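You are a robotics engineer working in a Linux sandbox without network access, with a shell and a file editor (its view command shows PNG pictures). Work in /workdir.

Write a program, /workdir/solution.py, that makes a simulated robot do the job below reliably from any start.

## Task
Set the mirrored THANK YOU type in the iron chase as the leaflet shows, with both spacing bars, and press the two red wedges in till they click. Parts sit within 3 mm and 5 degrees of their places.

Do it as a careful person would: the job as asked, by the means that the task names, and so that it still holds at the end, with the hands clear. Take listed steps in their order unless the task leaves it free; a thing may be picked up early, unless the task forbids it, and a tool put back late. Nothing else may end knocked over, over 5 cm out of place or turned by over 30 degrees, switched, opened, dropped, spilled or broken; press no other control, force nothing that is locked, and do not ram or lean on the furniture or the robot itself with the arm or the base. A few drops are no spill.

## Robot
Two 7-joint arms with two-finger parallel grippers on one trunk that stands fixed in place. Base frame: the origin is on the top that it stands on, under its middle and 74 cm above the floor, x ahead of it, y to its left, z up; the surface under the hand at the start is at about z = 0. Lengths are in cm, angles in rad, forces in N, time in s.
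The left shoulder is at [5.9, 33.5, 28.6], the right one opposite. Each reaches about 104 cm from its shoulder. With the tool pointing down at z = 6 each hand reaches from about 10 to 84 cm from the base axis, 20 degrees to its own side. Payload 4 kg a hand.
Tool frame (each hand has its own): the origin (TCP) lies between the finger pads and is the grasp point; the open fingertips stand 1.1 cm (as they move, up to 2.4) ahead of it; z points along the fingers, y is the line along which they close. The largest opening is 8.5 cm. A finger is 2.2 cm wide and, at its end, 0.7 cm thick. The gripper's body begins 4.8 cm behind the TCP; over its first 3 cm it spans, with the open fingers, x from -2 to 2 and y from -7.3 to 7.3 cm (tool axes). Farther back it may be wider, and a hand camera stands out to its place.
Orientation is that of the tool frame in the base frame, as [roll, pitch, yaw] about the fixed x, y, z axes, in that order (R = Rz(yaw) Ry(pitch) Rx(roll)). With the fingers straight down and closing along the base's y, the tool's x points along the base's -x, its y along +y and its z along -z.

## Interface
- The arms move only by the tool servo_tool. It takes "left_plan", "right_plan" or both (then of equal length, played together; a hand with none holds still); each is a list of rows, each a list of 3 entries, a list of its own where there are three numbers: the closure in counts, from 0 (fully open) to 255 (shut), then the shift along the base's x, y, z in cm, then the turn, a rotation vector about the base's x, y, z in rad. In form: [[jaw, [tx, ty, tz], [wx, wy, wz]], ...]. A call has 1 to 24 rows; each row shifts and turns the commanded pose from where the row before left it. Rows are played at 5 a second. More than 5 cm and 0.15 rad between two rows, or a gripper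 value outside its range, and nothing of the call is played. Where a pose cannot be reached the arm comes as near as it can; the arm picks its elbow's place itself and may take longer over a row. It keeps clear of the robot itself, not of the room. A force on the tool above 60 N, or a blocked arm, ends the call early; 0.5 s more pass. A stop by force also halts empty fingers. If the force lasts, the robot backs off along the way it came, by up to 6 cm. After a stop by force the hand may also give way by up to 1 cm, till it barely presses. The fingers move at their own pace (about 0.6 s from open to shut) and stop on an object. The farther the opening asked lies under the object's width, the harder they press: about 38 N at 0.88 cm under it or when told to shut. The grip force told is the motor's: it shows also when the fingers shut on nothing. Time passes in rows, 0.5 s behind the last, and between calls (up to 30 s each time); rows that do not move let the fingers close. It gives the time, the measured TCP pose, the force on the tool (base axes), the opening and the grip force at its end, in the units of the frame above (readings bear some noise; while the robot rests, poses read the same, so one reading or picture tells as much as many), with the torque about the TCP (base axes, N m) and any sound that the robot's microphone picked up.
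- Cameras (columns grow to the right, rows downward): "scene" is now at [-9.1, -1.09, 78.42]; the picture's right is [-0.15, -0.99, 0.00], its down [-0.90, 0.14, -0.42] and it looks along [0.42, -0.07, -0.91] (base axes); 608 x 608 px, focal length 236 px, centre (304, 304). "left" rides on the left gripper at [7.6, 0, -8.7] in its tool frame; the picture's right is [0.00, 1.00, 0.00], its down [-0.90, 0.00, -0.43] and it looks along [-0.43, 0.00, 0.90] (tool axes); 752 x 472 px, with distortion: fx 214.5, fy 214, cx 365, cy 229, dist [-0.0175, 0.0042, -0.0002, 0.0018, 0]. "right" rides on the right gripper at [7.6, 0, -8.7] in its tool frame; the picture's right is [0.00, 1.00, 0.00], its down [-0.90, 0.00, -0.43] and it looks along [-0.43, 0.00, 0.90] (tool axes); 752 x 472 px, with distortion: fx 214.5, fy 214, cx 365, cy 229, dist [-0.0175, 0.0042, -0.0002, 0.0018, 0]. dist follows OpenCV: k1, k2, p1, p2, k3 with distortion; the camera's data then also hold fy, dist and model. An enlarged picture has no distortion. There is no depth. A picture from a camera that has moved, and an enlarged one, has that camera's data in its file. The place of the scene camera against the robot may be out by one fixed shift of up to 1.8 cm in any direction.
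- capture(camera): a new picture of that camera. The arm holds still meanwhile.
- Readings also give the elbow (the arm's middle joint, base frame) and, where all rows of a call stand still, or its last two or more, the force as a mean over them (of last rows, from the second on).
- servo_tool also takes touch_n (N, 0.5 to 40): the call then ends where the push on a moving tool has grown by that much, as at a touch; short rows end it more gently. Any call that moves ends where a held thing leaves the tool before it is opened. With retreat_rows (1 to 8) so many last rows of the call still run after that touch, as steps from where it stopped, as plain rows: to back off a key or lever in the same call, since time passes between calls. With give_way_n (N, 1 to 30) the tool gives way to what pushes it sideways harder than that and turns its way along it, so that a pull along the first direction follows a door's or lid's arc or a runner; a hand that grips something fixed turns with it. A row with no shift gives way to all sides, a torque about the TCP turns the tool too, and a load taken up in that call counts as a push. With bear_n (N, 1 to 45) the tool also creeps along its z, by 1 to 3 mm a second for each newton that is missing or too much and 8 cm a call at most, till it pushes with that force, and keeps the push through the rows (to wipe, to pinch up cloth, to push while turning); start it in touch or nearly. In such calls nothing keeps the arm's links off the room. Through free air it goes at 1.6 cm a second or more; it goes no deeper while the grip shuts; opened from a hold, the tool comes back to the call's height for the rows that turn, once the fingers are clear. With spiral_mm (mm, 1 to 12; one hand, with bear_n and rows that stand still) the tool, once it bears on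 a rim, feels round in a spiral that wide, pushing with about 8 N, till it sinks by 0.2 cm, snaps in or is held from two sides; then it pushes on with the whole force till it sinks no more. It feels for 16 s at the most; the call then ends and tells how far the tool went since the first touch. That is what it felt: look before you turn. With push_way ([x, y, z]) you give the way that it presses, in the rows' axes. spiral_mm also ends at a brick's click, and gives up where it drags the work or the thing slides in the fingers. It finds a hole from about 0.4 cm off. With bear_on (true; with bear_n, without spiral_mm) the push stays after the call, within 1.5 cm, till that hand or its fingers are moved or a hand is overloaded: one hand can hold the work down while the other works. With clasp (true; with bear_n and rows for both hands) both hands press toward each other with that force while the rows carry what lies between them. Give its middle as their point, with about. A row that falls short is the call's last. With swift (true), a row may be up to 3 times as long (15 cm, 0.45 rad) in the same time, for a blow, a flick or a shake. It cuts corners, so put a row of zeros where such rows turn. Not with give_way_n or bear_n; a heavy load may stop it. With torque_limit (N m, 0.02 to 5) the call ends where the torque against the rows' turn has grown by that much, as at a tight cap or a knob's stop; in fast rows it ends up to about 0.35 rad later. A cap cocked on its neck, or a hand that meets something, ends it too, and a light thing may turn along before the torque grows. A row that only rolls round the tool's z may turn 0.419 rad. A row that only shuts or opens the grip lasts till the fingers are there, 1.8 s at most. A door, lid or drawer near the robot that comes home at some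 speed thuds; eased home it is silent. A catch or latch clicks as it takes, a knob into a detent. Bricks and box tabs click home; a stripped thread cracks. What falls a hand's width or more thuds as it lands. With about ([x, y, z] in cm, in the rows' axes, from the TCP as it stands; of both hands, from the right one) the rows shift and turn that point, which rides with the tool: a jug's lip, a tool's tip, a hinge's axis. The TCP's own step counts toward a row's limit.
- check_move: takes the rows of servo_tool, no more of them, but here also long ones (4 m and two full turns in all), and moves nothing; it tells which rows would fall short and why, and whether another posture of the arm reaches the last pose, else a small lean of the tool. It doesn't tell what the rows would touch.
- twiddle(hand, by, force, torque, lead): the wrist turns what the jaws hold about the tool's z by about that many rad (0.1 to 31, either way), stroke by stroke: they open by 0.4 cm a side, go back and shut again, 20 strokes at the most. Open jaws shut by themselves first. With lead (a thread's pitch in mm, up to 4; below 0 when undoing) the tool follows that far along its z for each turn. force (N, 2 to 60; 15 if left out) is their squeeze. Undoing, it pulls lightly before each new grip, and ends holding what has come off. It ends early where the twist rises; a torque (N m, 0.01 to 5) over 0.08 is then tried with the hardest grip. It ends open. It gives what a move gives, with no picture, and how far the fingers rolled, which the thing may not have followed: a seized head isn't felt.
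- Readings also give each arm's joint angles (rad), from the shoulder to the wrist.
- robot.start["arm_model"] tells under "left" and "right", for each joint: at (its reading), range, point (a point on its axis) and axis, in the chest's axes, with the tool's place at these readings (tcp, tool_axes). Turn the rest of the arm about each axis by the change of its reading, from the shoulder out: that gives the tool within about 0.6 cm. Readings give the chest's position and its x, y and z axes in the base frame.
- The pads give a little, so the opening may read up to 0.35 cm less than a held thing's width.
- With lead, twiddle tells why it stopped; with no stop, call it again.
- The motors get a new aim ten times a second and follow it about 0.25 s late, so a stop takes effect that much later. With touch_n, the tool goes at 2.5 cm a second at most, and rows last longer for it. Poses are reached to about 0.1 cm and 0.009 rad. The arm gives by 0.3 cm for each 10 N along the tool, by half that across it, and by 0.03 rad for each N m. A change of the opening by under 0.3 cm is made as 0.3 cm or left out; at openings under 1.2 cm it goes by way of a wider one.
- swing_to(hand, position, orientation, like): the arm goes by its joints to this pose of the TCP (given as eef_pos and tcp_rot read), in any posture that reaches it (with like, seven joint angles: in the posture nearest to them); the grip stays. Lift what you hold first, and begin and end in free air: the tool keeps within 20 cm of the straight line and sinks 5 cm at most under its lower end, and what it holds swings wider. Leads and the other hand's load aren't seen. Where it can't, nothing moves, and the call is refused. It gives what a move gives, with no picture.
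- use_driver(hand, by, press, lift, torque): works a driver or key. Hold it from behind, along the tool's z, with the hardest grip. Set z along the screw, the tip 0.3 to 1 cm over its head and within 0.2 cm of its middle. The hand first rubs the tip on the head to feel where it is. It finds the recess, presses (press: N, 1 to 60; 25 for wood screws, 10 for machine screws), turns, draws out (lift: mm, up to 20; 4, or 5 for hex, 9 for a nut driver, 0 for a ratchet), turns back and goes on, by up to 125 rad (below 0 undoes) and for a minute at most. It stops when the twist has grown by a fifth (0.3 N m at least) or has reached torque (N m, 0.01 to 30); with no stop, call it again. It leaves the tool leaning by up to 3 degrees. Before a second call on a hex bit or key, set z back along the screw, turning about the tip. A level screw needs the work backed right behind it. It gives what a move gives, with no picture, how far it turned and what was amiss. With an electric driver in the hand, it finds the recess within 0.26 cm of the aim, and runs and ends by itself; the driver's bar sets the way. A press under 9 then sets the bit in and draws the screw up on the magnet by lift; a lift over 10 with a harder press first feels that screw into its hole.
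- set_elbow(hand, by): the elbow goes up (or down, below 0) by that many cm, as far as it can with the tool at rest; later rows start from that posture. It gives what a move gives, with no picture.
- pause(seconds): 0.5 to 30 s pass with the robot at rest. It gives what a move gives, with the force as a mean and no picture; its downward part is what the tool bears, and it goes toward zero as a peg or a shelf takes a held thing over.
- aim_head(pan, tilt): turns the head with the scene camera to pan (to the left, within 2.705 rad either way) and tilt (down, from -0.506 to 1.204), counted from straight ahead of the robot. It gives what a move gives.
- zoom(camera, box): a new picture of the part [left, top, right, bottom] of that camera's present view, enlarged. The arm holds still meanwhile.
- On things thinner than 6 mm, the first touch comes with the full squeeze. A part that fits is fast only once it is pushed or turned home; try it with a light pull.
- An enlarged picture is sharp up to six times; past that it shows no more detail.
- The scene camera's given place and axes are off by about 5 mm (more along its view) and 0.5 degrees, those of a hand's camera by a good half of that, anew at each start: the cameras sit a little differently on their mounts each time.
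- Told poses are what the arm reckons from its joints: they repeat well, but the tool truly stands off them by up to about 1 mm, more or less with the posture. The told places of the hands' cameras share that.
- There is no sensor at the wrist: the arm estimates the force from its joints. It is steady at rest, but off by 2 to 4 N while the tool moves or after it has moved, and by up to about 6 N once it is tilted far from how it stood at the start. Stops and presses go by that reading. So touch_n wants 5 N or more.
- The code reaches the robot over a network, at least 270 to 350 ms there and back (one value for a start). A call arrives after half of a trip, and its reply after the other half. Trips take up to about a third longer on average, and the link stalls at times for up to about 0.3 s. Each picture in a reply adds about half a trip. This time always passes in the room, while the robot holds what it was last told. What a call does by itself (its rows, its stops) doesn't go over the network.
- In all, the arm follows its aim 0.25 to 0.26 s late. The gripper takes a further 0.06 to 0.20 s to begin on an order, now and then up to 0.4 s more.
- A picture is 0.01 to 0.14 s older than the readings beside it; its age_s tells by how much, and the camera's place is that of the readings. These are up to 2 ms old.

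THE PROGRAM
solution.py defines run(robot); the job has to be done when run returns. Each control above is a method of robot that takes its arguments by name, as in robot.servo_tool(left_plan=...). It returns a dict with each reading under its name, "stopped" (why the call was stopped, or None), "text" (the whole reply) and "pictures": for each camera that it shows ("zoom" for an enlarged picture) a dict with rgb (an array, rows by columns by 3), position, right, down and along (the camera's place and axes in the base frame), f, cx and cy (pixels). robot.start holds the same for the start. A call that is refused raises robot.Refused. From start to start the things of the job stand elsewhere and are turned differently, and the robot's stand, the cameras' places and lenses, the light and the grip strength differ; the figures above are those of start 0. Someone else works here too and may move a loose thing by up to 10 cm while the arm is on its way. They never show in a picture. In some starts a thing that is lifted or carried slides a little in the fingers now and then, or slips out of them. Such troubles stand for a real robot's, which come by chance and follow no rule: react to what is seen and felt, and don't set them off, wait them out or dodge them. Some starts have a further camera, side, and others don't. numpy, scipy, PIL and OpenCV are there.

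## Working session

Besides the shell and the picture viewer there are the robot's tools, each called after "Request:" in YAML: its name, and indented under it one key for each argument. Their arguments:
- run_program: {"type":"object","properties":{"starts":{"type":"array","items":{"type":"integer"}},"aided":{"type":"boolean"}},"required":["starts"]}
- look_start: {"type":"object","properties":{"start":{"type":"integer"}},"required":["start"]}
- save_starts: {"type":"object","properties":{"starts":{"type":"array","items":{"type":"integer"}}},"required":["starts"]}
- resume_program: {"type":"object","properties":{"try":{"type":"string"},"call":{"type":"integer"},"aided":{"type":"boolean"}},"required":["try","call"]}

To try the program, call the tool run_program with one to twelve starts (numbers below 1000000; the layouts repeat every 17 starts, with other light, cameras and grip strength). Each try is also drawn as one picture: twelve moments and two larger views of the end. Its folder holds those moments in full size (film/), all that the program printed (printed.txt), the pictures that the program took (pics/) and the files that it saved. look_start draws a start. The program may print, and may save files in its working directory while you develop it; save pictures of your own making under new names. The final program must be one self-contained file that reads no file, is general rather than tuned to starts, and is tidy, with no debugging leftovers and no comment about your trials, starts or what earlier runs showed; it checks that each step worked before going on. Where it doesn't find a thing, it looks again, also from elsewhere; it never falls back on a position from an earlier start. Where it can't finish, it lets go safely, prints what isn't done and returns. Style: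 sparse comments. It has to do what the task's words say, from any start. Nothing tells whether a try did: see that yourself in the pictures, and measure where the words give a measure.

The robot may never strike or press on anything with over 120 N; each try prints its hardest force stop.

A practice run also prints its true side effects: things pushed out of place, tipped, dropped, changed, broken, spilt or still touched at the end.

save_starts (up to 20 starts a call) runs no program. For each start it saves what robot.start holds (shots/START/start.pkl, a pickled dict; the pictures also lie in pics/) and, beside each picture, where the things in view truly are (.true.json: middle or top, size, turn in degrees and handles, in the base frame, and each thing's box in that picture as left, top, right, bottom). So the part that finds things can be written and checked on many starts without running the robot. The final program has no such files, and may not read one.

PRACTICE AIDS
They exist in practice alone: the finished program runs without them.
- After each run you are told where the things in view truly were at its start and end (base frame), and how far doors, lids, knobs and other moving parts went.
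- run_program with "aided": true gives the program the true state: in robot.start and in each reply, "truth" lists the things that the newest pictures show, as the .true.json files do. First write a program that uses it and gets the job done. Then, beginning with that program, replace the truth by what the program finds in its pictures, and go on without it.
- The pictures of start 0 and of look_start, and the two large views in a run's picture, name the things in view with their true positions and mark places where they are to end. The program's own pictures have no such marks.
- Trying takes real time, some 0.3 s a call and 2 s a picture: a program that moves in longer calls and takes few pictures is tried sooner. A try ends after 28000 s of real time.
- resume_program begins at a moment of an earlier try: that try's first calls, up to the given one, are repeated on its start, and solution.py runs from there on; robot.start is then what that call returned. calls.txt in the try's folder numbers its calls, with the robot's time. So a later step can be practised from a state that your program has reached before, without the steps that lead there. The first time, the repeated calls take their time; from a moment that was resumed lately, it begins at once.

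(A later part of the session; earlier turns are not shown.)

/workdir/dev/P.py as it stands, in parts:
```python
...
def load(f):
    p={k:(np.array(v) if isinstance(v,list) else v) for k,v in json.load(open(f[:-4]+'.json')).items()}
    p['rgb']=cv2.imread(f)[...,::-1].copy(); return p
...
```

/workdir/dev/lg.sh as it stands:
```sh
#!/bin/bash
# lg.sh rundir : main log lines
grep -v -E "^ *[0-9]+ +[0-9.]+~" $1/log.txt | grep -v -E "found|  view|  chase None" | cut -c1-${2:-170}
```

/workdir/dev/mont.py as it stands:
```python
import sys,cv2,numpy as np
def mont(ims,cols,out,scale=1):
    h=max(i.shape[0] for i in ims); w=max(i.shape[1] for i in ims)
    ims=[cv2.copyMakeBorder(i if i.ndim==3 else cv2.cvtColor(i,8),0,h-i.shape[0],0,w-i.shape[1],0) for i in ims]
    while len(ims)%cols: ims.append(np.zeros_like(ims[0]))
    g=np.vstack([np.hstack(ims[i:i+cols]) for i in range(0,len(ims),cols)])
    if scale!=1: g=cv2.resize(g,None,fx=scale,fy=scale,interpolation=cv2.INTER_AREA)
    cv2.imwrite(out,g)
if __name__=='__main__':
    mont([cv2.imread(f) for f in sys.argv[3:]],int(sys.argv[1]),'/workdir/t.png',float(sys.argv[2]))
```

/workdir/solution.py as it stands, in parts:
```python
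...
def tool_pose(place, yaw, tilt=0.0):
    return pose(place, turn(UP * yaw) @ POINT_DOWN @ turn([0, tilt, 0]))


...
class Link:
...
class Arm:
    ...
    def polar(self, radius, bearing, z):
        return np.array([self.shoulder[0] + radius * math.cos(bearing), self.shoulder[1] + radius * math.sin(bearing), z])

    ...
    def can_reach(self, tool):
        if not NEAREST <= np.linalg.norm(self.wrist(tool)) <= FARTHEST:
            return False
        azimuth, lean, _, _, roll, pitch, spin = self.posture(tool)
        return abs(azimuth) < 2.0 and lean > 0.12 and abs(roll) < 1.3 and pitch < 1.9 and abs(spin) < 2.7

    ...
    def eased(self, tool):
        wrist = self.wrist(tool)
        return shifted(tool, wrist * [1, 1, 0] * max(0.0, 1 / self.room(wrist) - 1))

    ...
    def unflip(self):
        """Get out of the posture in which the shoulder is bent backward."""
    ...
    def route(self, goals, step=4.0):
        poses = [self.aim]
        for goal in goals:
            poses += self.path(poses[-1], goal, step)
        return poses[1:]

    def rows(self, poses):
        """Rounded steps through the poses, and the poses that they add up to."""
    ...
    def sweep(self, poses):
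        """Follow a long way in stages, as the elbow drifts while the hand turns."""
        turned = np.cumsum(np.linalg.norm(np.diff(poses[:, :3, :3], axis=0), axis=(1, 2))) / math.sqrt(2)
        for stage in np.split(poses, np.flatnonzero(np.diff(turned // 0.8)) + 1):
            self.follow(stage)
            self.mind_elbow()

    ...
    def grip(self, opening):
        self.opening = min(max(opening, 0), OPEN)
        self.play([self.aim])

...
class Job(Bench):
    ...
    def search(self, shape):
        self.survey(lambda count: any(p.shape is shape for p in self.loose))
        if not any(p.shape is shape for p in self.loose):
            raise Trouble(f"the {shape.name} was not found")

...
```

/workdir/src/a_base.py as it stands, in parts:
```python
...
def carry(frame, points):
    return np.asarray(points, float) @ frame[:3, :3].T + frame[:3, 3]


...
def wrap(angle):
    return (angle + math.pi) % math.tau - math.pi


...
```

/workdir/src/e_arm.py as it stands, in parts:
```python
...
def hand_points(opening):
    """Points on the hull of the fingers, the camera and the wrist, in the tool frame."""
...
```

```bash
cd /workdir; bash dev/lg.sh runs/015_start5 230 | head -50; echo; bash dev/lg.sh runs/015_start8 170
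```

```text
  37  56.4    unflip [-0.63  0.24 -0.03  1.22  0.01  1.68 -0.01]
  58  83.8    chase ('[15.93 -18.05 0.22 yaw 88.1 tilt 0.4]', 0.9841389060020447)
  59  83.8  PLAN K ('right', 0, 0.0) cost 6.4 [13.83 13.79 0.00 yaw 68.8 tilt 0.0] via [17.00 -2.00 0.00 yaw 45.0 tilt 0.0]
  73 111.7    in hand [-0.29  0.13  0.  ] 0.36 free [0.03 0.16 0.44] [-0. -0. -0.] 0.89
  74 115.4     stop: stopped in row 11 (right hand): the force on the tool changed by as much as was asked; the commanded pose now  [0.0, 1.8, 0.8]
  76 118.8  PLAN K ('left', 0, 0.15) cost 2.4 [17.00 -2.00 0.00 yaw 45.0 tilt 0.0] 
  88 141.5    chase [16.56 -18.20 0.03 yaw 88.2 tilt 0.4] 0.86
  95 152.7    chase [16.23 -18.05 0.02 yaw 88.1 tilt 0.3] 0.95
 102 164.0    chase [16.36 -18.39 0.04 yaw 88.2 tilt 0.3] 0.82
 102 164.0   mount left [-65.37 -83.66 -27.98   4.28  -1.81  -0.86] [16.36 -18.19 0.00 yaw 88.1 tilt 0.0] [('[16.36 -18.19 -0.00 yaw 88.2 tilt 0.0]', 0.87), ('[16.36 -18.19 -0.00 yaw 88.1 tilt 0.0]', 0.95), ('[16.36 -18.19 0.00 ya
 116 186.8     check: left hand would fall short: row 9 (row 9: the arm would meet the robot's body; short by 1.2 cm and 0.052 rad; no clear posture reaches the last pose from here; it does with the tool turned by [-0.192,
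 117 186.8     check: left hand would fall short: row 14 (row 14: the arm would meet the robot's body; short by 0.5 cm and 0.017 rad; no clear posture reaches the last pose from here; it does with the tool turned by [-0.19
 118 186.8     check: left hand would fall short: row 15 (row 15: the arm would meet the robot's body; short by 0.7 cm and 0.017 rad; no clear posture reaches the last pose from here; it does with the tool turned by [-0.19
 119 186.8     check: left hand would fall short: row 19 (row 19: the arm would meet the robot's body; short by 0.4 cm and 0.017 rad; no clear posture reaches the last pose from here; it does with the tool turned by [-0.19
 120 186.8     check: left hand would fall short: row 13, 14 (row 13: the arm would meet the robot's body; short by 0.8 cm and 0.035 rad; no clear posture reaches the last pose from here; it does with the tool turned by [-
 121 186.8     check: left hand would fall short: row 18 (row 18: the arm would meet the robot's body; short by 1.0 cm and 0.035 rad; no clear posture reaches the last pose from here; it does with the tool turned by [-0.19
 121 186.8  TROUBLE there is no clear way
 127 197.6  PLAN K ('left', 0, 0.0) cost 0.8 [17.00 -2.00 0.00 yaw 45.2 tilt 0.0] 
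 134 205.8     check: left hand would fall short: row 9, 10 (row 9: the arm would meet the robot's body; short by 1.7 cm and 0.07 rad; no clear posture reaches the last pose from here; it does with the tool turned by [-0.2
 135 205.8     check: left hand would fall short: row 9, 10 (row 9: the arm would meet the robot's body; short by 1.8 cm and 0.052 rad; no clear posture reaches the last pose from here; it does with the tool turned by [-0.
 136 205.8     check: left hand would fall short: row 14, 15 (row 14: the arm would meet the other arm; short by 1.7 cm and 0.035 rad; no clear posture reaches the last pose from here; it does with the tool turned by [-0.2
 137 205.8     check: left hand would fall short: row 14, 15 (row 14: the arm would meet the other arm; short by 1.7 cm and 0.035 rad; no clear posture reaches the last pose from here; it does with the tool turned by [-0.2
 138 205.8     check: left hand would fall short: row 13, 14 (row 13: the arm would meet the robot's body; short by 2.1 cm and 0.087 rad; no clear posture reaches the last pose from here; it does with the tool turned by [-
 139 205.8     check: left hand would fall short: row 13, 14 (row 13: the arm would meet the other arm; short by 1.7 cm and 0.052 rad; no clear posture reaches the last pose from here; it does with the tool turned by [-0.2
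 139 205.8  TROUBLE there is no clear way
 142 209.7    in hand [-0.   -0.01  0.  ] 0.61 free [-0.1  -0.01  0.12] [ 0.  0. -0.] 0.87
 145 216.6  PLAN K ('left', 0, 0.0) cost 1.8 [17.00 -2.00 0.00 yaw 44.8 tilt 0.0] 
 152 224.3     check: left hand would fall short: row 9, 10 (row 9: the arm would meet the robot's body; short by 1.7 cm and 0.07 rad; no clear posture reaches the last pose from here; it does with the tool turned by [-0.2
 153 224.3     check: left hand would fall short: row 9, 10 (row 9: the arm would meet the robot's body; short by 1.9 cm and 0.07 rad; no clear posture reaches the last pose from here; it does with the tool turned by [-0.2
 154 224.3     check: left hand would fall short: row 14, 15 (row 14: the arm would meet the other arm; short by 1.7 cm and 0.035 rad; no clear posture reaches the last pose from here; it does with the tool turned by [-0.2
 155 224.3     check: left hand would fall short: row 14, 15 (row 14: the arm would meet the other arm; short by 1.7 cm and 0.035 rad; no clear posture reaches the last pose from here; it does with the tool turned by [-0.2
 156 224.3     check: left hand would fall short: row 13, 14 (row 13: the arm would meet the robot's body; short by 2.2 cm and 0.087 rad; no clear posture reaches the last pose from here; it does with the tool turned by [-
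 157 224.3     check: left hand would fall short: row 13, 14 (row 13: the arm would meet the other arm; short by 1.6 cm and 0.052 rad; no clear posture reaches the last pose from here; it does with the tool turned by [-0.2
 157 224.3  TROUBLE there is no clear way
 160 228.3    in hand [ 0.07 -0.01  0.  ] 0.68 free [-0.02 -0.    0.12] [ 0. -0. -0.] 0.87
 161 232.2     stop: stopped in row 11 (left hand): the force on the tool changed by as much as was asked; the commanded pose now l [0.1, 1.1, 1.8]
 163 235.5  PLAN K ('left', 0, 0.0) cost 0.8 [17.00 -2.00 0.00 yaw 44.5 tilt 0.0] 
 170 243.0     check: left hand would fall short: row 12, 13 (row 12: the arm would meet the robot's body; short by 1.7 cm and 0.07 rad; no clear posture reaches the last pose from here; it does with the tool turned by [-0
 171 243.0     check: left hand would fall short: row 12, 13 (row 12: the arm would meet the robot's body; short by 1.3 cm and 0.052 rad; no clear posture reaches the last pose from here; it does with the tool turned by [-
 172 243.0     check: left hand would fall short: row 17, 18 (row 17: the arm would meet the robot's body; short by 1.8 cm and 0.035 rad; no clear posture reaches the last pose from here; it does with the tool turned by [-
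 173 243.0     check: left hand would fall short: row 17, 18 (row 17: the arm would meet the robot's body; short by 1.8 cm and 0.035 rad; no clear posture reaches the last pose from here; it does with the tool turned by [-
 174 243.0     check: left hand would fall short: row 13, 14 (row 13: the arm would meet the robot's body; short by 2.2 cm and 0.087 rad; no clear posture reaches the last pose from here; it does with the tool turned by [-
 175 243.0     check: left hand would fall short: row 13, 14 (row 13: the arm would meet the other arm; short by 1.5 cm and 0.052 rad; no clear posture reaches the last pose from here; it does with the tool turned by [-0.2
 175 243.0  TROUBLE there is no clear way
 178 247.7    in hand [ 0.04 -0.02  0.  ] 0.63 free [-0.06 -0.01  0.13] [ 0. -0. -0.] 0.86
 179 251.7     stop: stopped in row 11 (left hand): the force on the tool changed by as much as was asked; the commanded pose now l [-0.9, 0.7, 1.7]
 181 254.9  PLAN K ('left', 0, 0.0) cost 0.8 [17.00 -2.00 0.00 yaw 44.0 tilt 0.0] 
 188 262.4     check: left hand would fall short: row 9, 10 (row 9: the arm would meet the robot's body; short by 1.7 cm and 0.07 rad; no clear posture reaches the last pose from here; it does with the tool turned by [-0.2
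 189 262.4     check: left hand would fall short: row 9, 10 (row 9: the arm would meet the robot's body; short by 2.0 cm and 0.07 rad; no clear posture reaches the last pose from here; it does with the tool turned by [-0.2
 190 262.4     check: left hand would fall short: row 14, 15 (row 14: the arm would meet the robot's body; short by 1.7 cm and 0.035 rad; no clear posture reaches the last pose from here; it does with the tool turned by [-

   2   0.0    chase ('[28.62 38.46 0.46 yaw -95.1 tilt 0.2]', 0.9628505706787109)
  44  64.1  PLAN K ('left', 0, 0.0) cost 2.0 [20.03 55.55 0.00 yaw -12.4 tilt 0.0] 
  54  83.4    chase [28.99 38.11 0.51 yaw -95.1 tilt 0.2] 0.79
  60  93.8    chase [29.43 38.88 0.50 yaw -95.1 tilt 0.2] 0.81
  68 109.1    chase [28.58 38.63 0.49 yaw -95.2 tilt 0.1] 0.82
  68 109.1   mount left [216.01 211.46 643.46   1.73  -1.13   0.71] [29.06 38.59 0.00 yaw -95.2 tilt 0.0] [('[29.07 38.59 0.00 yaw -95.2 tilt 0.0]', 0.8), ('[29.06 38.59 
  79 126.8    in hand [ 0.03 -0.01  0.  ] 0.79 free [-0.03 -0.01  0.07] [ 0.    0.01 -0.  ] 0.9
  88 140.5    SET K [0.02 -0.02 0.01 yaw 0.3 tilt 0.0] 0.87
  88 140.5  PLAN N ('left', 1, -0.45) cost 5.9 [44.22 51.88 0.00 yaw 52.0 tilt 0.0] via [27.00 54.00 0.00 yaw 0.0 tilt 0.0]
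  99 157.5    in hand [ 0.02 -0.04  0.  ] 0.58 free [0.01 0.2  0.14] [0.01 0.   0.  ] 0.81
 100 161.7     stop: stopped in row 11 (left hand): the force on the tool changed by as much as was asked; the commanded pose now l [0.3, 0.8, 0.0]
 102 165.1  PLAN N ('left', 0, 0.0) cost 0.0 [27.00 54.00 0.00 yaw 180.0 tilt 0.0] 
 116 187.5    in hand [ 0.07 -0.02  0.  ] 0.8 free [ 0.03 -0.01  0.06] [-0.  0.  0.] 0.81
 121 196.0    in hand [0.01 0.   0.  ] 0.79 free [ 0.05  0.   -0.02] [-0.   -0.01  0.  ] 0.78
 125 201.6    SET N [0.05 -0.02 0.01 yaw 0.2 tilt 0.0] 0.93
 125 201.6  PLAN A ('left', 0, -0.3) cost 2.6 [26.44 25.43 0.00 yaw 87.8 tilt 0.0] 
 143 234.2    in hand [ 0.02 -0.01  0.  ] 0.77 free [-0.12  0.    0.1 ] [ 0.    0.01 -0.  ] 0.91
 152 247.8    SET A [0.08 -0.01 0.01 yaw -0.1 tilt 0.1] 0.96
 152 247.8  PLAN H ('right', 0, 0.3) cost 4.6 [11.59 41.46 0.00 yaw -39.1 tilt 0.0] 
 158 262.1    chase [28.59 38.64 0.09 yaw -94.9 tilt 0.4] 0.82
 161 267.2    chase [28.62 38.37 0.12 yaw -94.9 tilt 0.6] 0.82
 164 271.6    chase [28.92 38.21 0.18 yaw -94.9 tilt 0.5] 0.8
 164 271.6   mount right [ 124.04 -282.97    7.96    2.59    4.65    2.04] [28.94 38.58 0.00 yaw -94.9 tilt 0.0] [('[28.96 38.56 -0.00 yaw -95.0 tilt 0.0]', 0.76), ('[28.
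 165 271.6     check: right hand would fall short: row 7, 8, 9 (row 7: the arm would meet the robot's body; short by 1.1 cm and 0.017 rad; no clear posture reaches the la
 166 271.6     check: right hand would fall short: row 8, 9, 10 (row 8: the arm would meet the robot's body; short by 1.4 cm and 0.035 rad; no clear posture reaches the l
 167 271.6     check: right hand would fall short: row 6, 7, 10, 11, 12 (row 6: the arm would meet the other arm; short by 0.9 cm and 0.017 rad; no clear posture reaches 
 168 271.6     check: right hand would fall short: row 7, 8, 11, 12, 13 (row 7: the arm would meet the other arm; short by 1.0 cm and 0.035 rad; no clear posture reaches 
 169 271.6     check: right hand would fall short: row 7, 8, 9 (row 7: the arm would meet the robot's body; short by 1.1 cm and 0.017 rad; no clear posture reaches the la
 170 271.6     check: right hand would fall short: row 8, 9, 10 (row 8: the arm would meet the robot's body; short by 1.4 cm and 0.035 rad; no clear posture reaches the l
 170 271.6  TROUBLE there is no clear way
 176 282.0  PLAN H ('right', 1, 0.15) cost 5.6 [11.59 41.46 0.00 yaw -39.1 tilt 0.0] via [27.00 24.00 0.00 yaw 0.0 tilt 0.0]
 177 282.0     check: right hand would fall short: row 6, 7, 8, 9, 10 (row 6: the arm would meet the other arm; short by 3.2 cm and 0.035 rad; no clear posture reaches th
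 178 282.0     check: right hand would fall short: row 7, 8, 9, 10, 11 (row 7: the arm would meet the other arm; short by 3.2 cm and 0.035 rad; no clear posture reaches t
 179 282.0     check: right hand would fall short: row 6, 7, 8, 9, 10, 11, 12 (row 6: the arm would meet the other arm; short by 1.4 cm and 0.035 rad; no clear posture re
 180 282.0     check: right hand would fall short: row 7, 8, 9, 10, 11, 12, 13 (row 7: the arm would meet the other arm; short by 1.4 cm and 0.035 rad; no clear posture r
 181 282.0     check: right hand would fall short: row 6, 7, 8, 9, 10 (row 6: the arm would meet the other arm; short by 3.0 cm and 0.035 rad; no clear posture reaches th
 182 282.0     check: right hand would fall short: row 7, 8, 9, 10, 11 (row 7: the arm would meet the other arm; short by 3.1 cm and 0.035 rad; no clear posture reaches t
 182 282.0  TROUBLE there is no clear way
 187 290.2  PLAN H ('right', 1, 0.3) cost 6.2 [11.59 41.46 0.00 yaw -39.1 tilt 0.0] via [27.00 24.00 0.00 yaw 0.0 tilt 0.0]
 188 290.2     check: right hand would fall short: row 6, 7, 8, 9, 10 (row 6: the arm would meet the other arm; short by 2.2 cm and 0.035 rad; no clear posture reaches th
 189 290.2     check: right hand would fall short: row 7, 8, 9, 10, 11 (row 7: the arm would meet the other arm; short by 2.2 cm and 0.035 rad; no clear posture reaches t
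 190 290.2     check: right hand would fall short: row 6, 7, 8, 9, 10, 11, 12 (row 6: the arm would meet the other arm; short by 1.6 cm and 0.052 rad; no clear posture re
 191 290.2     check: right hand would fall short: row 7, 8, 9, 10, 11, 12, 13 (row 7: the arm would meet the other arm; short by 1.6 cm and 0.052 rad; no clear posture r
 192 290.2     check: right hand would fall short: row 6, 7, 8, 9, 10 (row 6: the arm would meet the other arm; short by 1.1 cm and 0.017 rad; no clear posture reaches th
 193 290.2     check: right hand would fall short: row 7, 8, 9, 10, 11 (row 7: the arm would meet the other arm; short by 1.1 cm and 0.017 rad; no clear posture reaches t
 193 290.2  TROUBLE there is no clear way
 198 297.9  PLAN H ('left', 1, -0.6) cost 6.4 [11.59 41.46 0.00 yaw -39.1 tilt 0.0] via [21.00 54.00 0.00 yaw 0.0 tilt 0.0]
 212 324.1    in hand [ 0.03 -0.08  0.  ] 0.69 free [0.02 0.32 0.15] [ 0.01 -0.   -0.  ] 0.73
 215 331.1  PLAN H ('left', 0, 0.0) cost 2.3 [21.00 54.00 0.00 yaw 180.0 tilt 0.0] 
 239 368.3    SET H [0.07 0.02 0.01 yaw -0.2 tilt 0.2] 0.99
 239 368.3  PLAN T ('left', 0, 0.0) cost 0.0 [33.19 19.38 0.00 yaw -117.8 tilt 0.0] 
 259 397.4    SET T [0.01 0.00 0.00 yaw -0.0 tilt 0.0] 0.99
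 259 397.4  PLAN bar ('left', 0, 0.0) cost 0.0 [41.43 65.26 0.00 yaw -73.1 tilt 0.0] 
 289 448.5    SET bar [-0.02 0.01 0.00 yaw -0.1 tilt 0.0] 0.92
 289 448.5  PLAN heart ('left', 0, 0.0) cost 0.7 [31.23 69.10 0.00 yaw 97.4 tilt 0.0] 
 298 465.7     stop: stopped in row 10 (left hand): the held thing left the tool; the commanded pose is now the measured one [-0.7, -0.3, 0.9]
 298 465.7  TROUBLE stopped in row 10 (left hand): the held thing left the tool; the commanded pose is now the measured one
 304 470.9  PLAN heart ('left', 0, 0.0) cost 3.9 [31.10 64.77 0.00 yaw 67.4 tilt 0.0] 
 325 505.9    in hand [-0.01 -0.    0.  ] 0.88 free [0.17 0.01 0.22] [-0.   -0.01 -0.  ] 0.88
 329 511.1    SET heart [-0.02 0.02 0.02 yaw -0.2 tilt 0.1] 0.81
 329 511.1  PLAN U ('left', 0, -0.3) cost 2.6 [20.32 19.32 0.00 yaw 130.1 tilt 0.0] 
 338 525.7     stop: stopped in row 9 (left hand): the held thing left the tool; the commanded pose is now the measured one [-1.2, 1.3, 0.0]
 338 525.7  TROUBLE stopped in row 9 (left hand): the held thing left the tool; the commanded pose is now the measured one
 342 528.1  PLAN U ('left', 0, -0.15) cost 0.9 [23.27 22.16 0.00 yaw 136.5 tilt 0.0] 
 364 565.6    SET U [0.02 0.01 -0.01 yaw 0.2 tilt 0.1] 0.77
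 364 565.6  PLAN O ('left', 0, -0.15) cost 0.9 [35.11 55.06 0.00 yaw -127.5 tilt 0.0] 
 383 594.3    SET O [0.10 -0.01 0.01 yaw 0.1 tilt 0.0] 0.96
 383 594.3  PLAN Y ('right', 0, 0.15) cost 2.4 [24.09 13.40 0.00 yaw 13.8 tilt 0.0] 
 400 625.9    in hand [-0.18 -0.    0.  ] 0.66 free [ 0.06  0.03 -0.23] [-0.   -0.06  0.  ] 0.95
 409 639.5    SET Y [0.06 -0.01 0.01 yaw 0.2 tilt 0.0] 0.97
 409 639.5  PLAN star ('left', 0, -0.3) cost 2.6 [17.14 72.18 0.00 yaw 166.6 tilt 0.0] 
 437 686.6    SET star [0.09 0.02 0.01 yaw 0.2 tilt 0.1] 0.95
 437 686.6  PLAN bar ('left', 0, 0.3) cost 8.0 [30.57 79.75 0.00 yaw 62.3 tilt 0.0] via [31.00 66.00 0.00 yaw 0.0 tilt 0.0]
 449 709.2     stop: stopped in row 10 (left hand): the force on the tool changed by as much as was asked; the commanded pose now l [-0.8, -1.5, 2.2]
 451 712.6  PLAN bar ('left', 0, -0.3) cost 2.6 [31.00 66.00 0.00 yaw 180.0 tilt 0.0] 
 475 750.6     stop: stopped in row 9 (left hand): the force on the tool changed by as much as was asked; the commanded pose now li [-1.4, -1.1, 1.5]
 481 759.5    SET bar [0.01 0.01 0.00 yaw -0.1 tilt 0.0] 1.0
 481 759.5  PLAN wedge ('left', 1, -0.15) cost 1.4 [40.60 20.78 0.00 yaw 133.7 tilt 0.0] 
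 502 798.0    in hand [-0.    0.03  0.  ] 0.67 free [0.   0.16 0.11] [ 0.01 -0.   -0.  ] 0.96
 515 820.3    HEARD heard: snap
 515 820.3     stop: stopped in row 15 (left hand): the force on the tool changed by as much as was asked; the commanded pose now l [-2.6, -1.1, 2.8]
 515 820.3    pressed -0.01 [-2.6, -1.1, 2.8]
 518 823.7    SET wedge [-0.01 -0.06 0.02 yaw 0.6 tilt 0.1] 1.0
 518 823.7  PLAN wedge ('right', 1, -0.15) cost 4.8 [43.76 31.64 0.00 yaw -55.8 tilt 0.0] 
 523 831.3     check: right hand would fall short: row 19, 20, 21, 22 (row 19: joint 4 at its end (1 is at the shoulder); short by 6.2 cm and 0.227 rad; another posture o
 524 831.3     check: right hand would fall short: row 19, 20, 21, 22 (row 19: joint 4 at its end (1 is at the shoulder); short by 2.9 cm and 0.105 rad; another posture o
 525 831.3     check: right hand would fall short: row 18, 19, 20, 21, 22 (row 18: joint 4, 6 at its end (1 is at the shoulder); short by 4.6 cm and 0.157 rad; another po
 526 831.3     check: right hand would fall short: row 18, 19, 20, 21, 22 (row 18: joint 4, 6 at its end (1 is at the shoulder); short by 4.2 cm and 0.157 rad; another po
 527 831.3     go right [43.6  31.53  8.4 ] cost 104.6 top 42.0
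 533 849.7     miss [1.05 0.24 1.34] [ 1.02  1.23 -0.25  0.47  0.31  1.32  2.6 ]
 538 856.6     check: right hand would fall short: row 11, 12 (row 11: the arm would meet the other arm; short by 1.1 cm and 0.035 rad; no clear posture reaches the last 
 539 856.6     check: right hand would fall short: row 15, 16 (row 15: the arm would meet the other arm; short by 1.1 cm and 0.052 rad; no clear posture reaches the last 
 540 856.6     check: right hand would fall short: row 16, 17 (row 16: the arm would meet the other arm; short by 1.1 cm and 0.052 rad; no clear posture reaches the last 
 541 856.6     check: right hand would fall short: row 20, 21 (row 20: the arm would meet the other arm; short by 1.1 cm and 0.052 rad; no clear posture reaches the last 
 542 856.6     check: right hand would fall short: row 12, 13 (row 12: the arm would meet the other arm; short by 3.0 cm and 0.105 rad; no clear posture reaches the last 
 543 856.6     check: right hand would fall short: row 15, 16, 17 (row 15: the arm would meet the other arm; short by 0.6 cm and 0.035 rad; no clear posture reaches the l
 543 856.6  TROUBLE there is no clear way
 549 870.2  PLAN wedge ('right', 1, 0.0) cost 1.0 [43.00 26.00 0.00 yaw 79.0 tilt 0.0] 
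 559 886.8     miss [-0.72 -0.38  1.47] [ 1.28  1.19  0.21  0.56 -0.2   1.41 -0.38]
 574 913.8    HEARD heard: snap
 574 913.8    pressed -0.08 [-3.1, -10.0, 23.8]
 577 917.6    SET wedge [0.03 -0.08 0.01 yaw 0.5 tilt 0.1] 1.0
 581 923.6    SET K [-0.02 -0.03 -0.00 yaw 0.2 tilt 0.0] 0.8
 581 923.6    SET N [-0.00 -0.02 0.00 yaw 0.3 tilt 0.0] 0.99
 581 923.6    SET A [0.00 -0.01 0.00 yaw 0.1 tilt 0.0] 0.95
 581 923.6    SET H [0.03 -0.00 0.00 yaw 0.2 tilt 0.0] 1.0
 581 923.6    SET T [0.04 -0.00 0.00 yaw 0.3 tilt 0.0] 1.0
 581 923.6    SET bar [0.00 0.00 0.00 yaw -0.0 tilt 0.0] 0.0
 581 923.6    SET heart [-0.01 -0.03 0.00 yaw -0.2 tilt 0.0] 0.72
 581 923.6    SET U [0.00 -0.02 -0.00 yaw 0.1 tilt 0.0] 0.88
 581 923.6    SET O [0.01 -0.02 -0.00 yaw 0.2 tilt 0.0] 0.85
 581 923.6    SET Y [0.05 -0.01 -0.00 yaw 0.3 tilt 0.0] 0.86
 581 923.6    SET star [0.15 -0.00 0.00 yaw 0.1 tilt 0.0] 0.87
 581 923.6    SET bar [0.07 -0.04 0.00 yaw 0.1 tilt 0.0] 1.0
 581 923.6    SET wedge [0.01 -0.11 0.00 yaw 0.5 tilt 0.0] 0.78
 581 923.6    SET wedge [0.04 -0.09 0.00 yaw 0.7 tilt 0.0] 0.83
 582 923.6    SET bar [0.00 0.00 0.00 yaw -0.0 tilt 0.0] 0.0
 585 927.5    SET bar [0.04 -0.00 -0.00 yaw 0.1 tilt 0.0] 1.0
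 586 927.5     go right [ 39.83 -56.16  42.  ] cost 10.8 top 42.0
 589 937.6  END []
```

View /workdir/runs/015_start5/film.png

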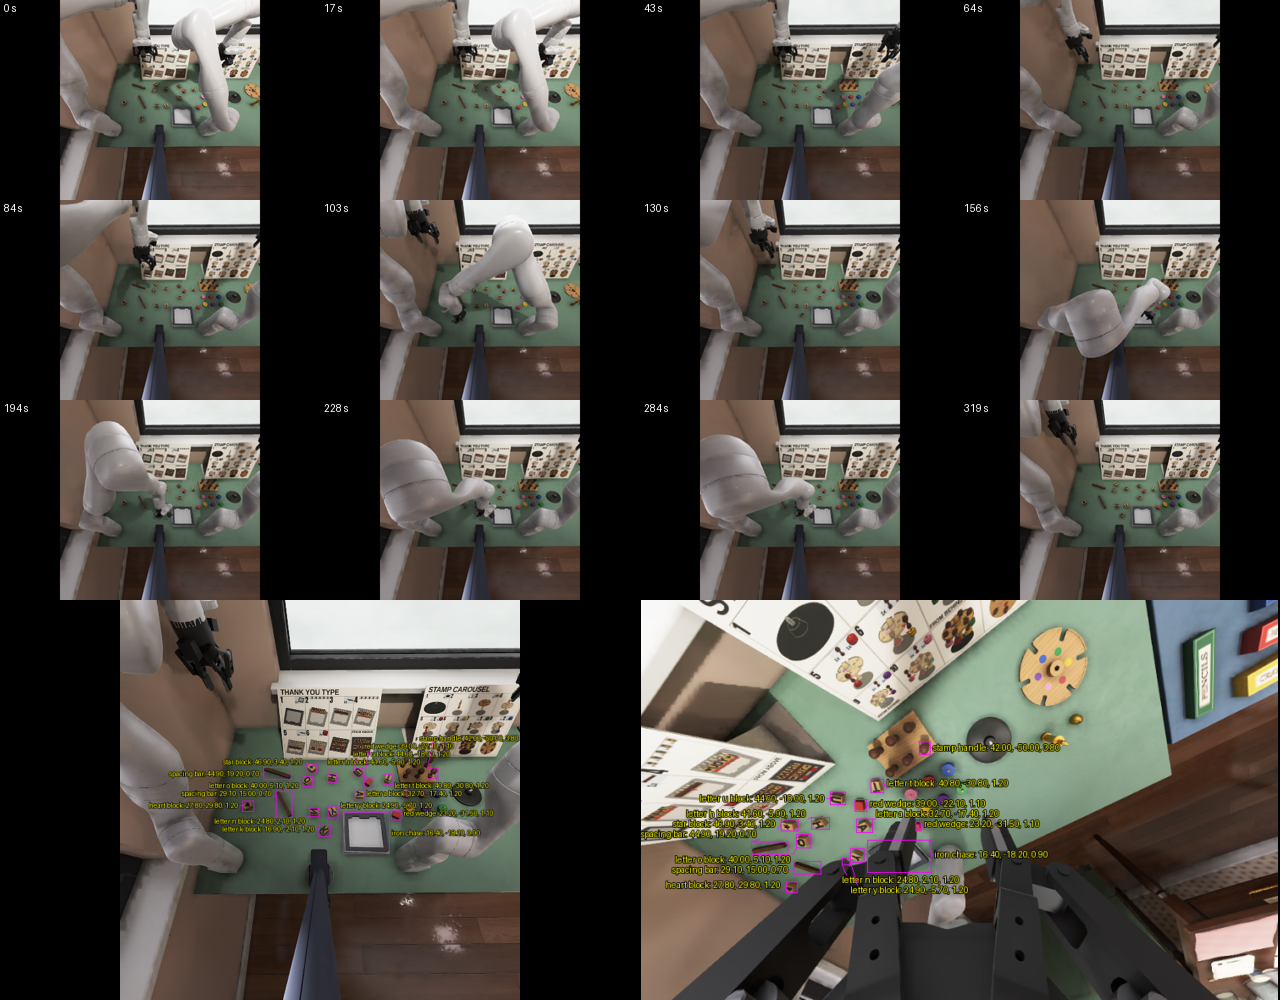

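```bash
cd /workdir && cat > dev/e10.py <<'E'

def run(robot):
    import pickle
    np.set_printoptions(precision=2,suppress=True,linewidth=200)
    k=Link(robot); L,R=Arm(k,'left'),Arm(k,'right')
    def go(a,*T): a.sweep(np.array(a.route(T)))
    go(R,R.eased(tool_pose(R.polar(41,-.6,42),-.6))); R.unflip()
    go(L,tool_pose((28,0,14),-.9))
    L.opening=4.5; L.grip(4.5)
    out=[]
    def probe(tag,centre,phi,yaw,tilt,far=21,step=.9,z=3.0):
        d=np.array([math.cos(phi),math.sin(phi),0]); ds=far-step*np.arange(19)
        Ts=[tool_pose(np.array([*centre,z])+d*x,yaw,tilt) for x in ds]
        if not L.can_reach(Ts[0]): return
        ok=[L.can_reach(T) for T in Ts]
        n=ok.index(False) if False in ok else len(ok)
        lead=L.route([Ts[0]]); lead=[lead[i] for i in np.unique(np.linspace(len(lead)-1,0,5).round().astype(int))]
        poses=lead+Ts[:n]
        try: t=robot.check_move(left_plan=L.rows(poses)[0])['text']
        except robot.Refused as e: print('refused',e); return
        m=re.search(r"fall short: row (\d+).*?\(row \d+: ([^;]*);",t)
        i=int(m.group(1))-1-len(lead) if m else None
        out.append(dict(tag=tag,centre=centre,phi=phi,yaw=yaw,tilt=tilt,Ts=Ts[:n],i=i,why=m and m.group(2),text=t))
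    for phi in (1.57,1.0,.5):
        for rel in np.arange(-4,4)*math.pi/4:
            for tilt in (0,.3,-.3):
                probe('other',(6,-33),phi,phi+math.pi+rel,tilt)
    for phi in (-1.2,-.3):
        for rel in (0,.5,-.5,1.,-1.,1.57,2.6):
            for tilt in (-.45,-.75,.45,.75):
                probe('own',(6,33),phi,phi+rel,tilt,far=22)
    for phi in (0,.8,-.6):
        for rel in np.arange(-4,4)*math.pi/4:
            probe('pole',(0,0),phi,phi+math.pi+rel,0,far=18)
    pickle.dump(out,open('probes.pkl','wb'))
    print(len(out)); print([o['text'] for o in out if o['i'] is not None][0])
E
cat src/[a-f]*.py dev/dbg.py dev/e10.py > solution.py
```

```text
(no output)
```

Request:
run_program:
  starts: [1]

```text
start 1: the program ran to its end; ended at 65 s after 110 calls; force stops 0; side effects: none; picture: runs/016_start1/film.png
truly, at the start (base frame, cm): iron chase middle [31.5, -2.8, 0.9], turned -92.0 degrees; letter t block middle [15.2, -24.8, 1.2], turned -26.0 degrees; letter h block middle [14.0, 7.9, 1.2], turned -7.0 degrees; letter a block middle [41.5, -16.8, 1.2], turned -57.0 degrees; letter n block middle [31.9, 9.3, 1.2], turned 88.0 degrees; letter k block middle [39.7, 24.8, 1.2], turned -18.0 degrees; star block middle [30.4, 26.7, 1.2], turned -89.0 degrees; letter y block middle [39.0, -23.8, 1.2], turned 179.0 degrees; letter o block middle [40.6, 15.7, 1.2], turned 81.0 degrees; letter u block middle [28.2, -16.2, 1.2], turned -85.0 degrees; heart block middle [13.5, -5.4, 1.2], turned 18.0 degrees; spacing bar middle [29.5, 17.0, 0.7], turned -149.0 degrees; spacing bar middle [47.5, -4.6, 0.7], turned 57.0 degrees; red wedge middle [32.3, -28.6, 1.1], turned -26.0 degrees; red wedge middle [46.5,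 -25.4, 1.1], turned 19.0 degrees; stamp handle middle [48.0, -39.0, 3.8], turned 90.0 degrees
truly, at the end (base frame, cm): iron chase middle [31.5, -2.8, 0.9], turned -92.0 degrees; letter t block middle [15.2, -24.8, 1.2], turned -26.0 degrees; letter h block middle [14.0, 7.9, 1.2], turned -7.0 degrees; letter a block middle [41.5, -16.8, 1.2], turned -57.0 degrees; letter n block middle [31.9, 9.3, 1.2], turned 88.0 degrees; letter k block middle [39.7, 24.8, 1.2], turned -18.0 degrees; star block middle [30.4, 26.7, 1.2], turned -89.0 degrees; letter y block middle [39.0, -23.8, 1.2], turned 179.0 degrees; letter o block middle [40.6, 15.7, 1.2], turned 81.0 degrees; letter u block middle [28.2, -16.2, 1.2], turned -85.0 degrees; heart block middle [13.5, -5.4, 1.2], turned 18.0 degrees; spacing bar middle [29.5, 17.0, 0.7], turned -149.0 degrees; spacing bar middle [47.5, -4.6, 0.7], turned 57.0 degrees; red wedge middle [32.3, -28.6, 1.1], turned -26.0 degrees; red wedge middle [46.5, -25.4, 1.1], turned 19.0 degrees; leaflet middle [63.4, -4.5, 13.3], turned -90.0 degrees
100
left hand would fall short: row 18, 19, 20, 21, 22, 23, 24 (row 18: the arm would meet the other arm; short by 0.5 cm and 0.0 rad; no clear posture reaches the last pose from here)
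```

```bash
cd /workdir/dev && cat > g15.py <<'E'
from P import *
O=pickle.load(open('../runs/016_start1/probes.pkl','rb'))
H=hand_points(4.5)
for o in O:
    i=o['i']; c=np.array(o['centre'])
    rel=wrap(o['yaw']-o['phi']-math.pi)
    j=len(o['Ts'])-1 if i is None else max(i,0)
    T=o['Ts'][j]; P=carry(T,H); d=np.linalg.norm(P[:,:2]-c,axis=1); k=d.argmin()
    sh=re.search(r'short by ([\d.]+) cm and ([\d.]+)',o['text'])
    print(o['tag'],'phi %.1f rel %.2f tilt %.2f'%(o['phi'],rel,o['tilt']),'free' if i is None else ('LEAD' if i<0 else 'hit '),'tcp %.1f min %.1f'%(np.linalg.norm(T[:2,3]-c),d[k]),H[k].round(1),(o['why'] or '')[-18:],sh and sh.groups())
E
python3 g15.py
```

```text
other phi 1.6 rel -2.36 tilt 0.00 hit  tcp 10.2 min 5.4 [-2. -6. -5.] meet the other arm ('0.5', '0.0')
other phi 1.6 rel -2.36 tilt 0.30 hit  tcp 13.8 min 5.7 [ -2.4  -4.2 -21. ] meet the other arm ('0.8', '0.0')
other phi 1.6 rel -2.36 tilt -0.30 hit  tcp 7.5 min 4.3 [-1.1 -3.   2.2] t the robot's body ('0.7', '0.0')
other phi 1.6 rel -1.57 tilt 0.00 hit  tcp 11.1 min 5.5 [-2. -6. -5.] t the robot's body ('0.9', '0.0')
other phi 1.6 rel -1.57 tilt 0.30 hit  tcp 11.1 min 5.1 [ 2. -6. -5.] t the robot's body ('0.8', '0.0')
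other phi 1.6 rel -1.57 tilt -0.30 hit  tcp 11.1 min 5.1 [-2. -6. -5.] t the robot's body ('0.7', '0.0')
other phi 1.6 rel -0.79 tilt 0.00 hit  tcp 12.0 min 5.6 [ 9.5 -3.  -7.5] t the robot's body ('1.1', '0.0')
other phi 1.6 rel -0.79 tilt 0.30 hit  tcp 9.3 min 3.6 [ 9.5 -3.  -7.5] t the robot's body ('0.8', '0.0')
other phi 1.6 rel -0.79 tilt -0.30 hit  tcp 14.7 min 6.3 [  2.4  -4.2 -31. ] meet the other arm ('0.6', '0.0')
other phi 1.6 rel 0.00 tilt 0.00 hit  tcp 13.8 min 4.3 [ 9.5  0.  -7.5] t the robot's body ('1.1', '0.0')
other phi 1.6 rel 0.00 tilt 0.30 hit  tcp 10.2 min 3.3 [ 9.5  0.  -7.5] t the robot's body ('1.1', '0.0')
other phi 1.6 rel 0.00 tilt -0.30 hit  tcp 18.3 min 4.6 [  4.8   0.  -31. ] meet the other arm ('0.9', '0.0')
other phi 1.6 rel 0.79 tilt 0.00 hit  tcp 12.0 min 5.6 [ 9.5  3.  -7.5] t the robot's body ('1.0', '0.0')
other phi 1.6 rel 0.79 tilt 0.30 hit  tcp 9.3 min 3.6 [ 9.5  3.  -7.5] t the robot's body ('0.7', '0.0')
other phi 1.6 rel 0.79 tilt -0.30 hit  tcp 13.8 min 5.7 [  2.4   4.2 -21. ] t the robot's body ('0.9', '0.0')
other phi 1.6 rel 1.57 tilt 0.00 hit  tcp 11.1 min 5.5 [-2.  6. -5.] t the robot's body ('0.9', '0.0')
other phi 1.6 rel 1.57 tilt 0.30 hit  tcp 11.1 min 5.1 [ 2.  6. -5.] t the robot's body ('0.7', '0.0')
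other phi 1.6 rel 1.57 tilt -0.30 hit  tcp 11.1 min 5.1 [-2.  6. -5.] t the robot's body ('0.8', '0.0')
other phi 1.6 rel 2.36 tilt 0.00 hit  tcp 9.3 min 4.6 [-2.  6. -5.] meet the other arm ('0.6', '0.0')
other phi 1.6 rel 2.36 tilt 0.30 hit  tcp 13.8 min 5.7 [ -2.4   4.2 -21. ] meet the other arm ('1.0', '0.0')
other phi 1.6 rel 2.36 tilt -0.30 hit  tcp 7.5 min 4.3 [-1.1  3.   2.2] t the robot's body ('0.9', '0.0')
other phi 1.0 rel -3.14 tilt 0.00 hit  tcp 11.1 min 6.3 [ -4.8   0.  -11. ] meet the other arm ('0.3', '0.0')
other phi 1.0 rel -3.14 tilt 0.30 hit  tcp 18.3 min 4.6 [ -4.8   0.  -31. ] meet the other arm ('0.9', '0.0')
other phi 1.0 rel -3.14 tilt -0.30 hit  tcp 7.5 min 6.2 [ -4.8   0.  -11. ] t the robot's body ('0.7', '0.0')
other phi 1.0 rel -1.57 tilt 0.00 hit  tcp 11.1 min 5.5 [-2. -6. -5.] t the robot's body ('1.1', '0.0')
other phi 1.0 rel -1.57 tilt 0.30 hit  tcp 11.1 min 5.1 [ 2. -6. -5.] t the robot's body ('1.1', '0.0')
other phi 1.0 rel -1.57 tilt -0.30 hit  tcp 11.1 min 5.1 [-2. -6. -5.] t the robot's body ('0.9', '0.0')
other phi 1.0 rel -0.79 tilt 0.00 hit  tcp 12.0 min 5.6 [ 9.5 -3.  -7.5] t the robot's body ('1.1', '0.0')
other phi 1.0 rel -0.79 tilt 0.30 hit  tcp 9.3 min 3.6 [ 9.5 -3.  -7.5] t the robot's body ('0.9', '0.0')
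other phi 1.0 rel -0.79 tilt -0.30 hit  tcp 12.9 min 5.0 [  2.4  -4.2 -21. ] meet the other arm ('0.9', '0.0')
other phi 1.0 rel 0.00 tilt 0.00 hit  tcp 14.7 min 5.2 [ 9.5  0.  -7.5] t the robot's body ('0.4', '0.0')
other phi 1.0 rel 0.00 tilt 0.30 hit  tcp 11.1 min 4.2 [ 9.5  0.  -7.5] t the robot's body ('0.6', '0.0')
other phi 1.0 rel 0.00 tilt -0.30 hit  tcp 19.2 min 5.5 [  4.8   0.  -31. ] meet the other arm ('0.3', '0.0')
other phi 1.0 rel 0.79 tilt 0.00 hit  tcp 12.9 min 6.1 [ 9.5  3.  -7.5] t the robot's body ('0.3', '0.0')
other phi 1.0 rel 0.79 tilt 0.30 hit  tcp 9.3 min 3.6 [ 9.5  3.  -7.5] t the robot's body ('0.7', '0.0')
other phi 1.0 rel 0.79 tilt -0.30 hit  tcp 14.7 min 6.3 [  2.4   4.2 -31. ] meet the other arm ('0.7', '0.0')
other phi 1.0 rel 1.57 tilt 0.00 hit  tcp 11.1 min 5.5 [-2.  6. -5.] meet the other arm ('1.1', '0.0')
other phi 1.0 rel 1.57 tilt 0.30 hit  tcp 11.1 min 5.1 [ 2.  6. -5.] t the robot's body ('0.9', '0.0')
other phi 1.0 rel 1.57 tilt -0.30 hit  tcp 11.1 min 5.1 [-2.  6. -5.] t the robot's body ('1.1', '0.0')
other phi 1.0 rel 2.36 tilt 0.00 hit  tcp 9.3 min 4.6 [-2.  6. -5.] meet the other arm ('0.9', '0.0')
other phi 1.0 rel 2.36 tilt 0.30 hit  tcp 12.9 min 5.0 [ -2.4   4.2 -21. ] meet the other arm ('0.8', '0.0')
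other phi 1.0 rel 2.36 tilt -0.30 hit  tcp 8.4 min 5.2 [-1.1  3.   2.2] t the robot's body ('0.3', '0.0')
other phi 0.5 rel -3.14 tilt 0.00 hit  tcp 10.2 min 5.4 [ -4.8   0.  -11. ] meet the other arm ('0.9', '0.0')
other phi 0.5 rel -3.14 tilt 0.30 hit  tcp 20.1 min 6.4 [ -4.8   0.  -31. ] meet the other arm ('0.3', '0.0')
other phi 0.5 rel -3.14 tilt -0.30 hit  tcp 7.5 min 6.2 [ -4.8   0.  -11. ] t the robot's body ('0.9', '0.0')
other phi 0.5 rel -2.36 tilt 0.00 free tcp 11.1 min 6.1 [-2. -6. -5.]  None
other phi 0.5 rel -2.36 tilt 0.30 free tcp 18.3 min 8.9 [ -2.4  -4.2 -31. ]  None
other phi 0.5 rel -2.36 tilt -0.30 hit  tcp 8.4 min 5.2 [-1.1 -3.   2.2] t the robot's body ('0.3', '0.0')
other phi 0.5 rel -0.79 tilt 0.00 hit  tcp 12.9 min 6.1 [ 9.5 -3.  -7.5] t the robot's body ('0.3', '0.0')
other phi 0.5 rel -0.79 tilt 0.30 hit  tcp 9.3 min 3.6 [ 9.5 -3.  -7.5] t the robot's body ('1.1', '0.0')
other phi 0.5 rel -0.79 tilt -0.30 hit  tcp 12.9 min 5.0 [  2.4  -4.2 -21. ] meet the other arm ('1.1', '0.0')
other phi 0.5 rel 0.00 tilt 0.00 hit  tcp 14.7 min 5.2 [ 9.5  0.  -7.5] t the robot's body ('0.7', '0.0')
other phi 0.5 rel 0.00 tilt 0.30 hit  tcp 11.1 min 4.2 [ 9.5  0.  -7.5] t the robot's body ('0.8', '0.0')
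other phi 0.5 rel 0.00 tilt -0.30 hit  tcp 19.2 min 5.5 [  4.8   0.  -31. ] meet the other arm ('1.1', '0.0')
other phi 0.5 rel 0.79 tilt 0.00 hit  tcp 12.9 min 6.1 [ 9.5  3.  -7.5] t the robot's body ('0.6', '0.0')
other phi 0.5 rel 0.79 tilt 0.30 hit  tcp 9.3 min 3.6 [ 9.5  3.  -7.5] t the robot's body ('0.9', '0.0')
other phi 0.5 rel 0.79 tilt -0.30 hit  tcp 13.8 min 5.7 [  2.4   4.2 -21. ] meet the other arm ('1.0', '0.0')
other phi 0.5 rel 1.57 tilt 0.00 hit  tcp 12.0 min 6.3 [ 2.  6. -5.] t the robot's body ('0.4', '0.0')
other phi 0.5 rel 1.57 tilt 0.30 hit  tcp 11.1 min 5.1 [ 2.  6. -5.] t the robot's body ('1.1', '0.0')
other phi 0.5 rel 1.57 tilt -0.30 hit  tcp 12.0 min 6.0 [-2.  6. -5.] t the robot's body ('0.4', '0.0')
other phi 0.5 rel 2.36 tilt 0.00 hit  tcp 10.2 min 5.4 [-2.  6. -5.] meet the other arm ('0.8', '0.0')
other phi 0.5 rel 2.36 tilt 0.30 hit  tcp 12.9 min 5.0 [ -2.4   4.2 -21. ] meet the other arm ('0.8', '0.0')
other phi 0.5 rel 2.36 tilt -0.30 hit  tcp 8.4 min 5.2 [-1.1  3.   2.2] t the robot's body ('0.5', '0.0')
own phi -1.2 rel -3.14 tilt -0.45 free tcp 12.1 min 10.4 [-1.1 -2.2  2.2]  None
own phi -1.2 rel -3.14 tilt -0.75 hit  tcp 5.8 min 4.2 [-1.1 -2.2  2.2] t the robot's body ('0.6', '0.0')
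own phi -1.2 rel -2.64 tilt -0.45 free tcp 13.0 min 10.0 [-1.1 -3.   2.2]  None
own phi -1.2 rel -2.64 tilt -0.75 hit  tcp 6.7 min 3.6 [-1.1 -3.   2.2] t the robot's body ('0.9', '0.0')
own phi -1.2 rel 2.64 tilt -0.45 free tcp 13.0 min 10.0 [-1.1  3.   2.2]  None
own phi -1.2 rel 2.64 tilt -0.75 hit  tcp 6.7 min 3.6 [-1.1  3.   2.2] t the robot's body ('0.6', '0.0')
own phi -1.2 rel -2.14 tilt -0.45 free tcp 15.7 min 11.4 [-2. -6. -5.]  None
own phi -1.2 rel -2.14 tilt -0.75 hit  tcp 7.6 min 3.8 [-1.1 -3.   2.2] t the robot's body ('1.0', '0.0')
own phi -1.2 rel 2.14 tilt -0.45 free tcp 15.7 min 11.4 [-2.  6. -5.]  None
own phi -1.2 rel 2.14 tilt -0.75 LEAD tcp 22.0 min 18.2 [-1.1  3.   2.2] t the robot's body ('0.8', '0.052')
own phi -1.2 rel -1.57 tilt -0.45 free tcp 22.0 min 16.0 [-2. -6. -5.]  None
own phi -1.2 rel -1.57 tilt -0.75 free tcp 14.8 min 9.0 [-2. -6. -5.]  None
own phi -0.3 rel -3.14 tilt -0.45 free tcp 12.1 min 10.4 [-1.1 -2.2  2.2]  None
own phi -0.3 rel -3.14 tilt -0.75 hit  tcp 5.8 min 4.2 [-1.1  2.2  2.2] t the robot's body ('0.9', '0.0')
own phi -0.3 rel -2.64 tilt -0.45 free tcp 13.0 min 10.0 [-1.1 -3.   2.2]  None
own phi -0.3 rel -2.64 tilt -0.75 hit  tcp 7.6 min 4.4 [-1.1 -3.   2.2] t the robot's body ('0.4', '0.0')
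own phi -0.3 rel 2.64 tilt -0.45 free tcp 13.0 min 10.0 [-1.1  3.   2.2]  None
own phi -0.3 rel 2.64 tilt -0.75 hit  tcp 6.7 min 3.6 [-1.1  3.   2.2] t the robot's body ('1.0', '0.0')
own phi -0.3 rel -2.14 tilt -0.45 free tcp 15.7 min 11.4 [-2. -6. -5.]  None
own phi -0.3 rel -2.14 tilt -0.75 hit  tcp 8.5 min 4.7 [-1.1 -3.   2.2] t the robot's body ('0.6', '0.0')
own phi -0.3 rel 2.14 tilt -0.45 free tcp 15.7 min 11.4 [-2.  6. -5.]  None
own phi -0.3 rel 2.14 tilt -0.75 hit  tcp 8.5 min 4.7 [-1.1  3.   2.2] t the robot's body ('0.3', '0.0')
own phi -0.3 rel -1.57 tilt -0.45 free tcp 22.0 min 16.0 [-2. -6. -5.]  None
own phi -0.3 rel -1.57 tilt -0.75 free tcp 14.8 min 9.0 [-2. -6. -5.]  None
pole phi 0.0 rel -3.14 tilt 0.00 hit  tcp 6.3 min 1.5 [ -4.8   0.  -11. ] t the robot's body ('0.7', '0.0')
pole phi 0.0 rel -2.36 tilt 0.00 hit  tcp 8.1 min 3.7 [ -2.4  -4.2 -11. ] t the robot's body ('0.3', '0.0')
pole phi 0.0 rel 0.00 tilt 0.00 hit  tcp 9.9 min 0.4 [ 9.5  0.  -7.5] t the robot's body ('0.8', '0.0')
pole phi 0.0 rel 0.79 tilt 0.00 hit  tcp 7.2 min 2.5 [ 6.5  3.  -7.5] t the robot's body ('1.1', '0.0')
pole phi 0.0 rel 1.57 tilt 0.00 hit  tcp 9.0 min 3.6 [ 2.  6. -5.] t the robot's body ('0.7', '0.0')
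pole phi 0.0 rel 2.36 tilt 0.00 hit  tcp 8.1 min 3.7 [ -2.4   4.2 -11. ] t the robot's body ('0.3', '0.0')
pole phi -0.6 rel -3.14 tilt 0.00 hit  tcp 6.3 min 1.5 [ -4.8   0.  -11. ] t the robot's body ('0.7', '0.0')
pole phi -0.6 rel -2.36 tilt 0.00 hit  tcp 8.1 min 3.7 [ -2.4  -4.2 -11. ] t the robot's body ('0.3', '0.0')
pole phi -0.6 rel -1.57 tilt 0.00 hit  tcp 9.0 min 3.6 [-2. -6. -5.] t the robot's body ('0.8', '0.0')
pole phi -0.6 rel 0.00 tilt 0.00 hit  tcp 9.9 min 0.4 [ 9.5  0.  -7.5] t the robot's body ('1.0', '0.0')
pole phi -0.6 rel 0.79 tilt 0.00 hit  tcp 7.2 min 2.5 [ 6.5  3.  -7.5] t the robot's body ('1.1', '0.0')
pole phi -0.6 rel 1.57 tilt 0.00 hit  tcp 9.0 min 3.6 [-2.  6. -5.] t the robot's body ('0.7', '0.0')
pole phi -0.6 rel 2.36 tilt 0.00 hit  tcp 7.2 min 2.8 [ -2.4   4.2 -11. ] t the robot's body ('1.1', '0.0')
```

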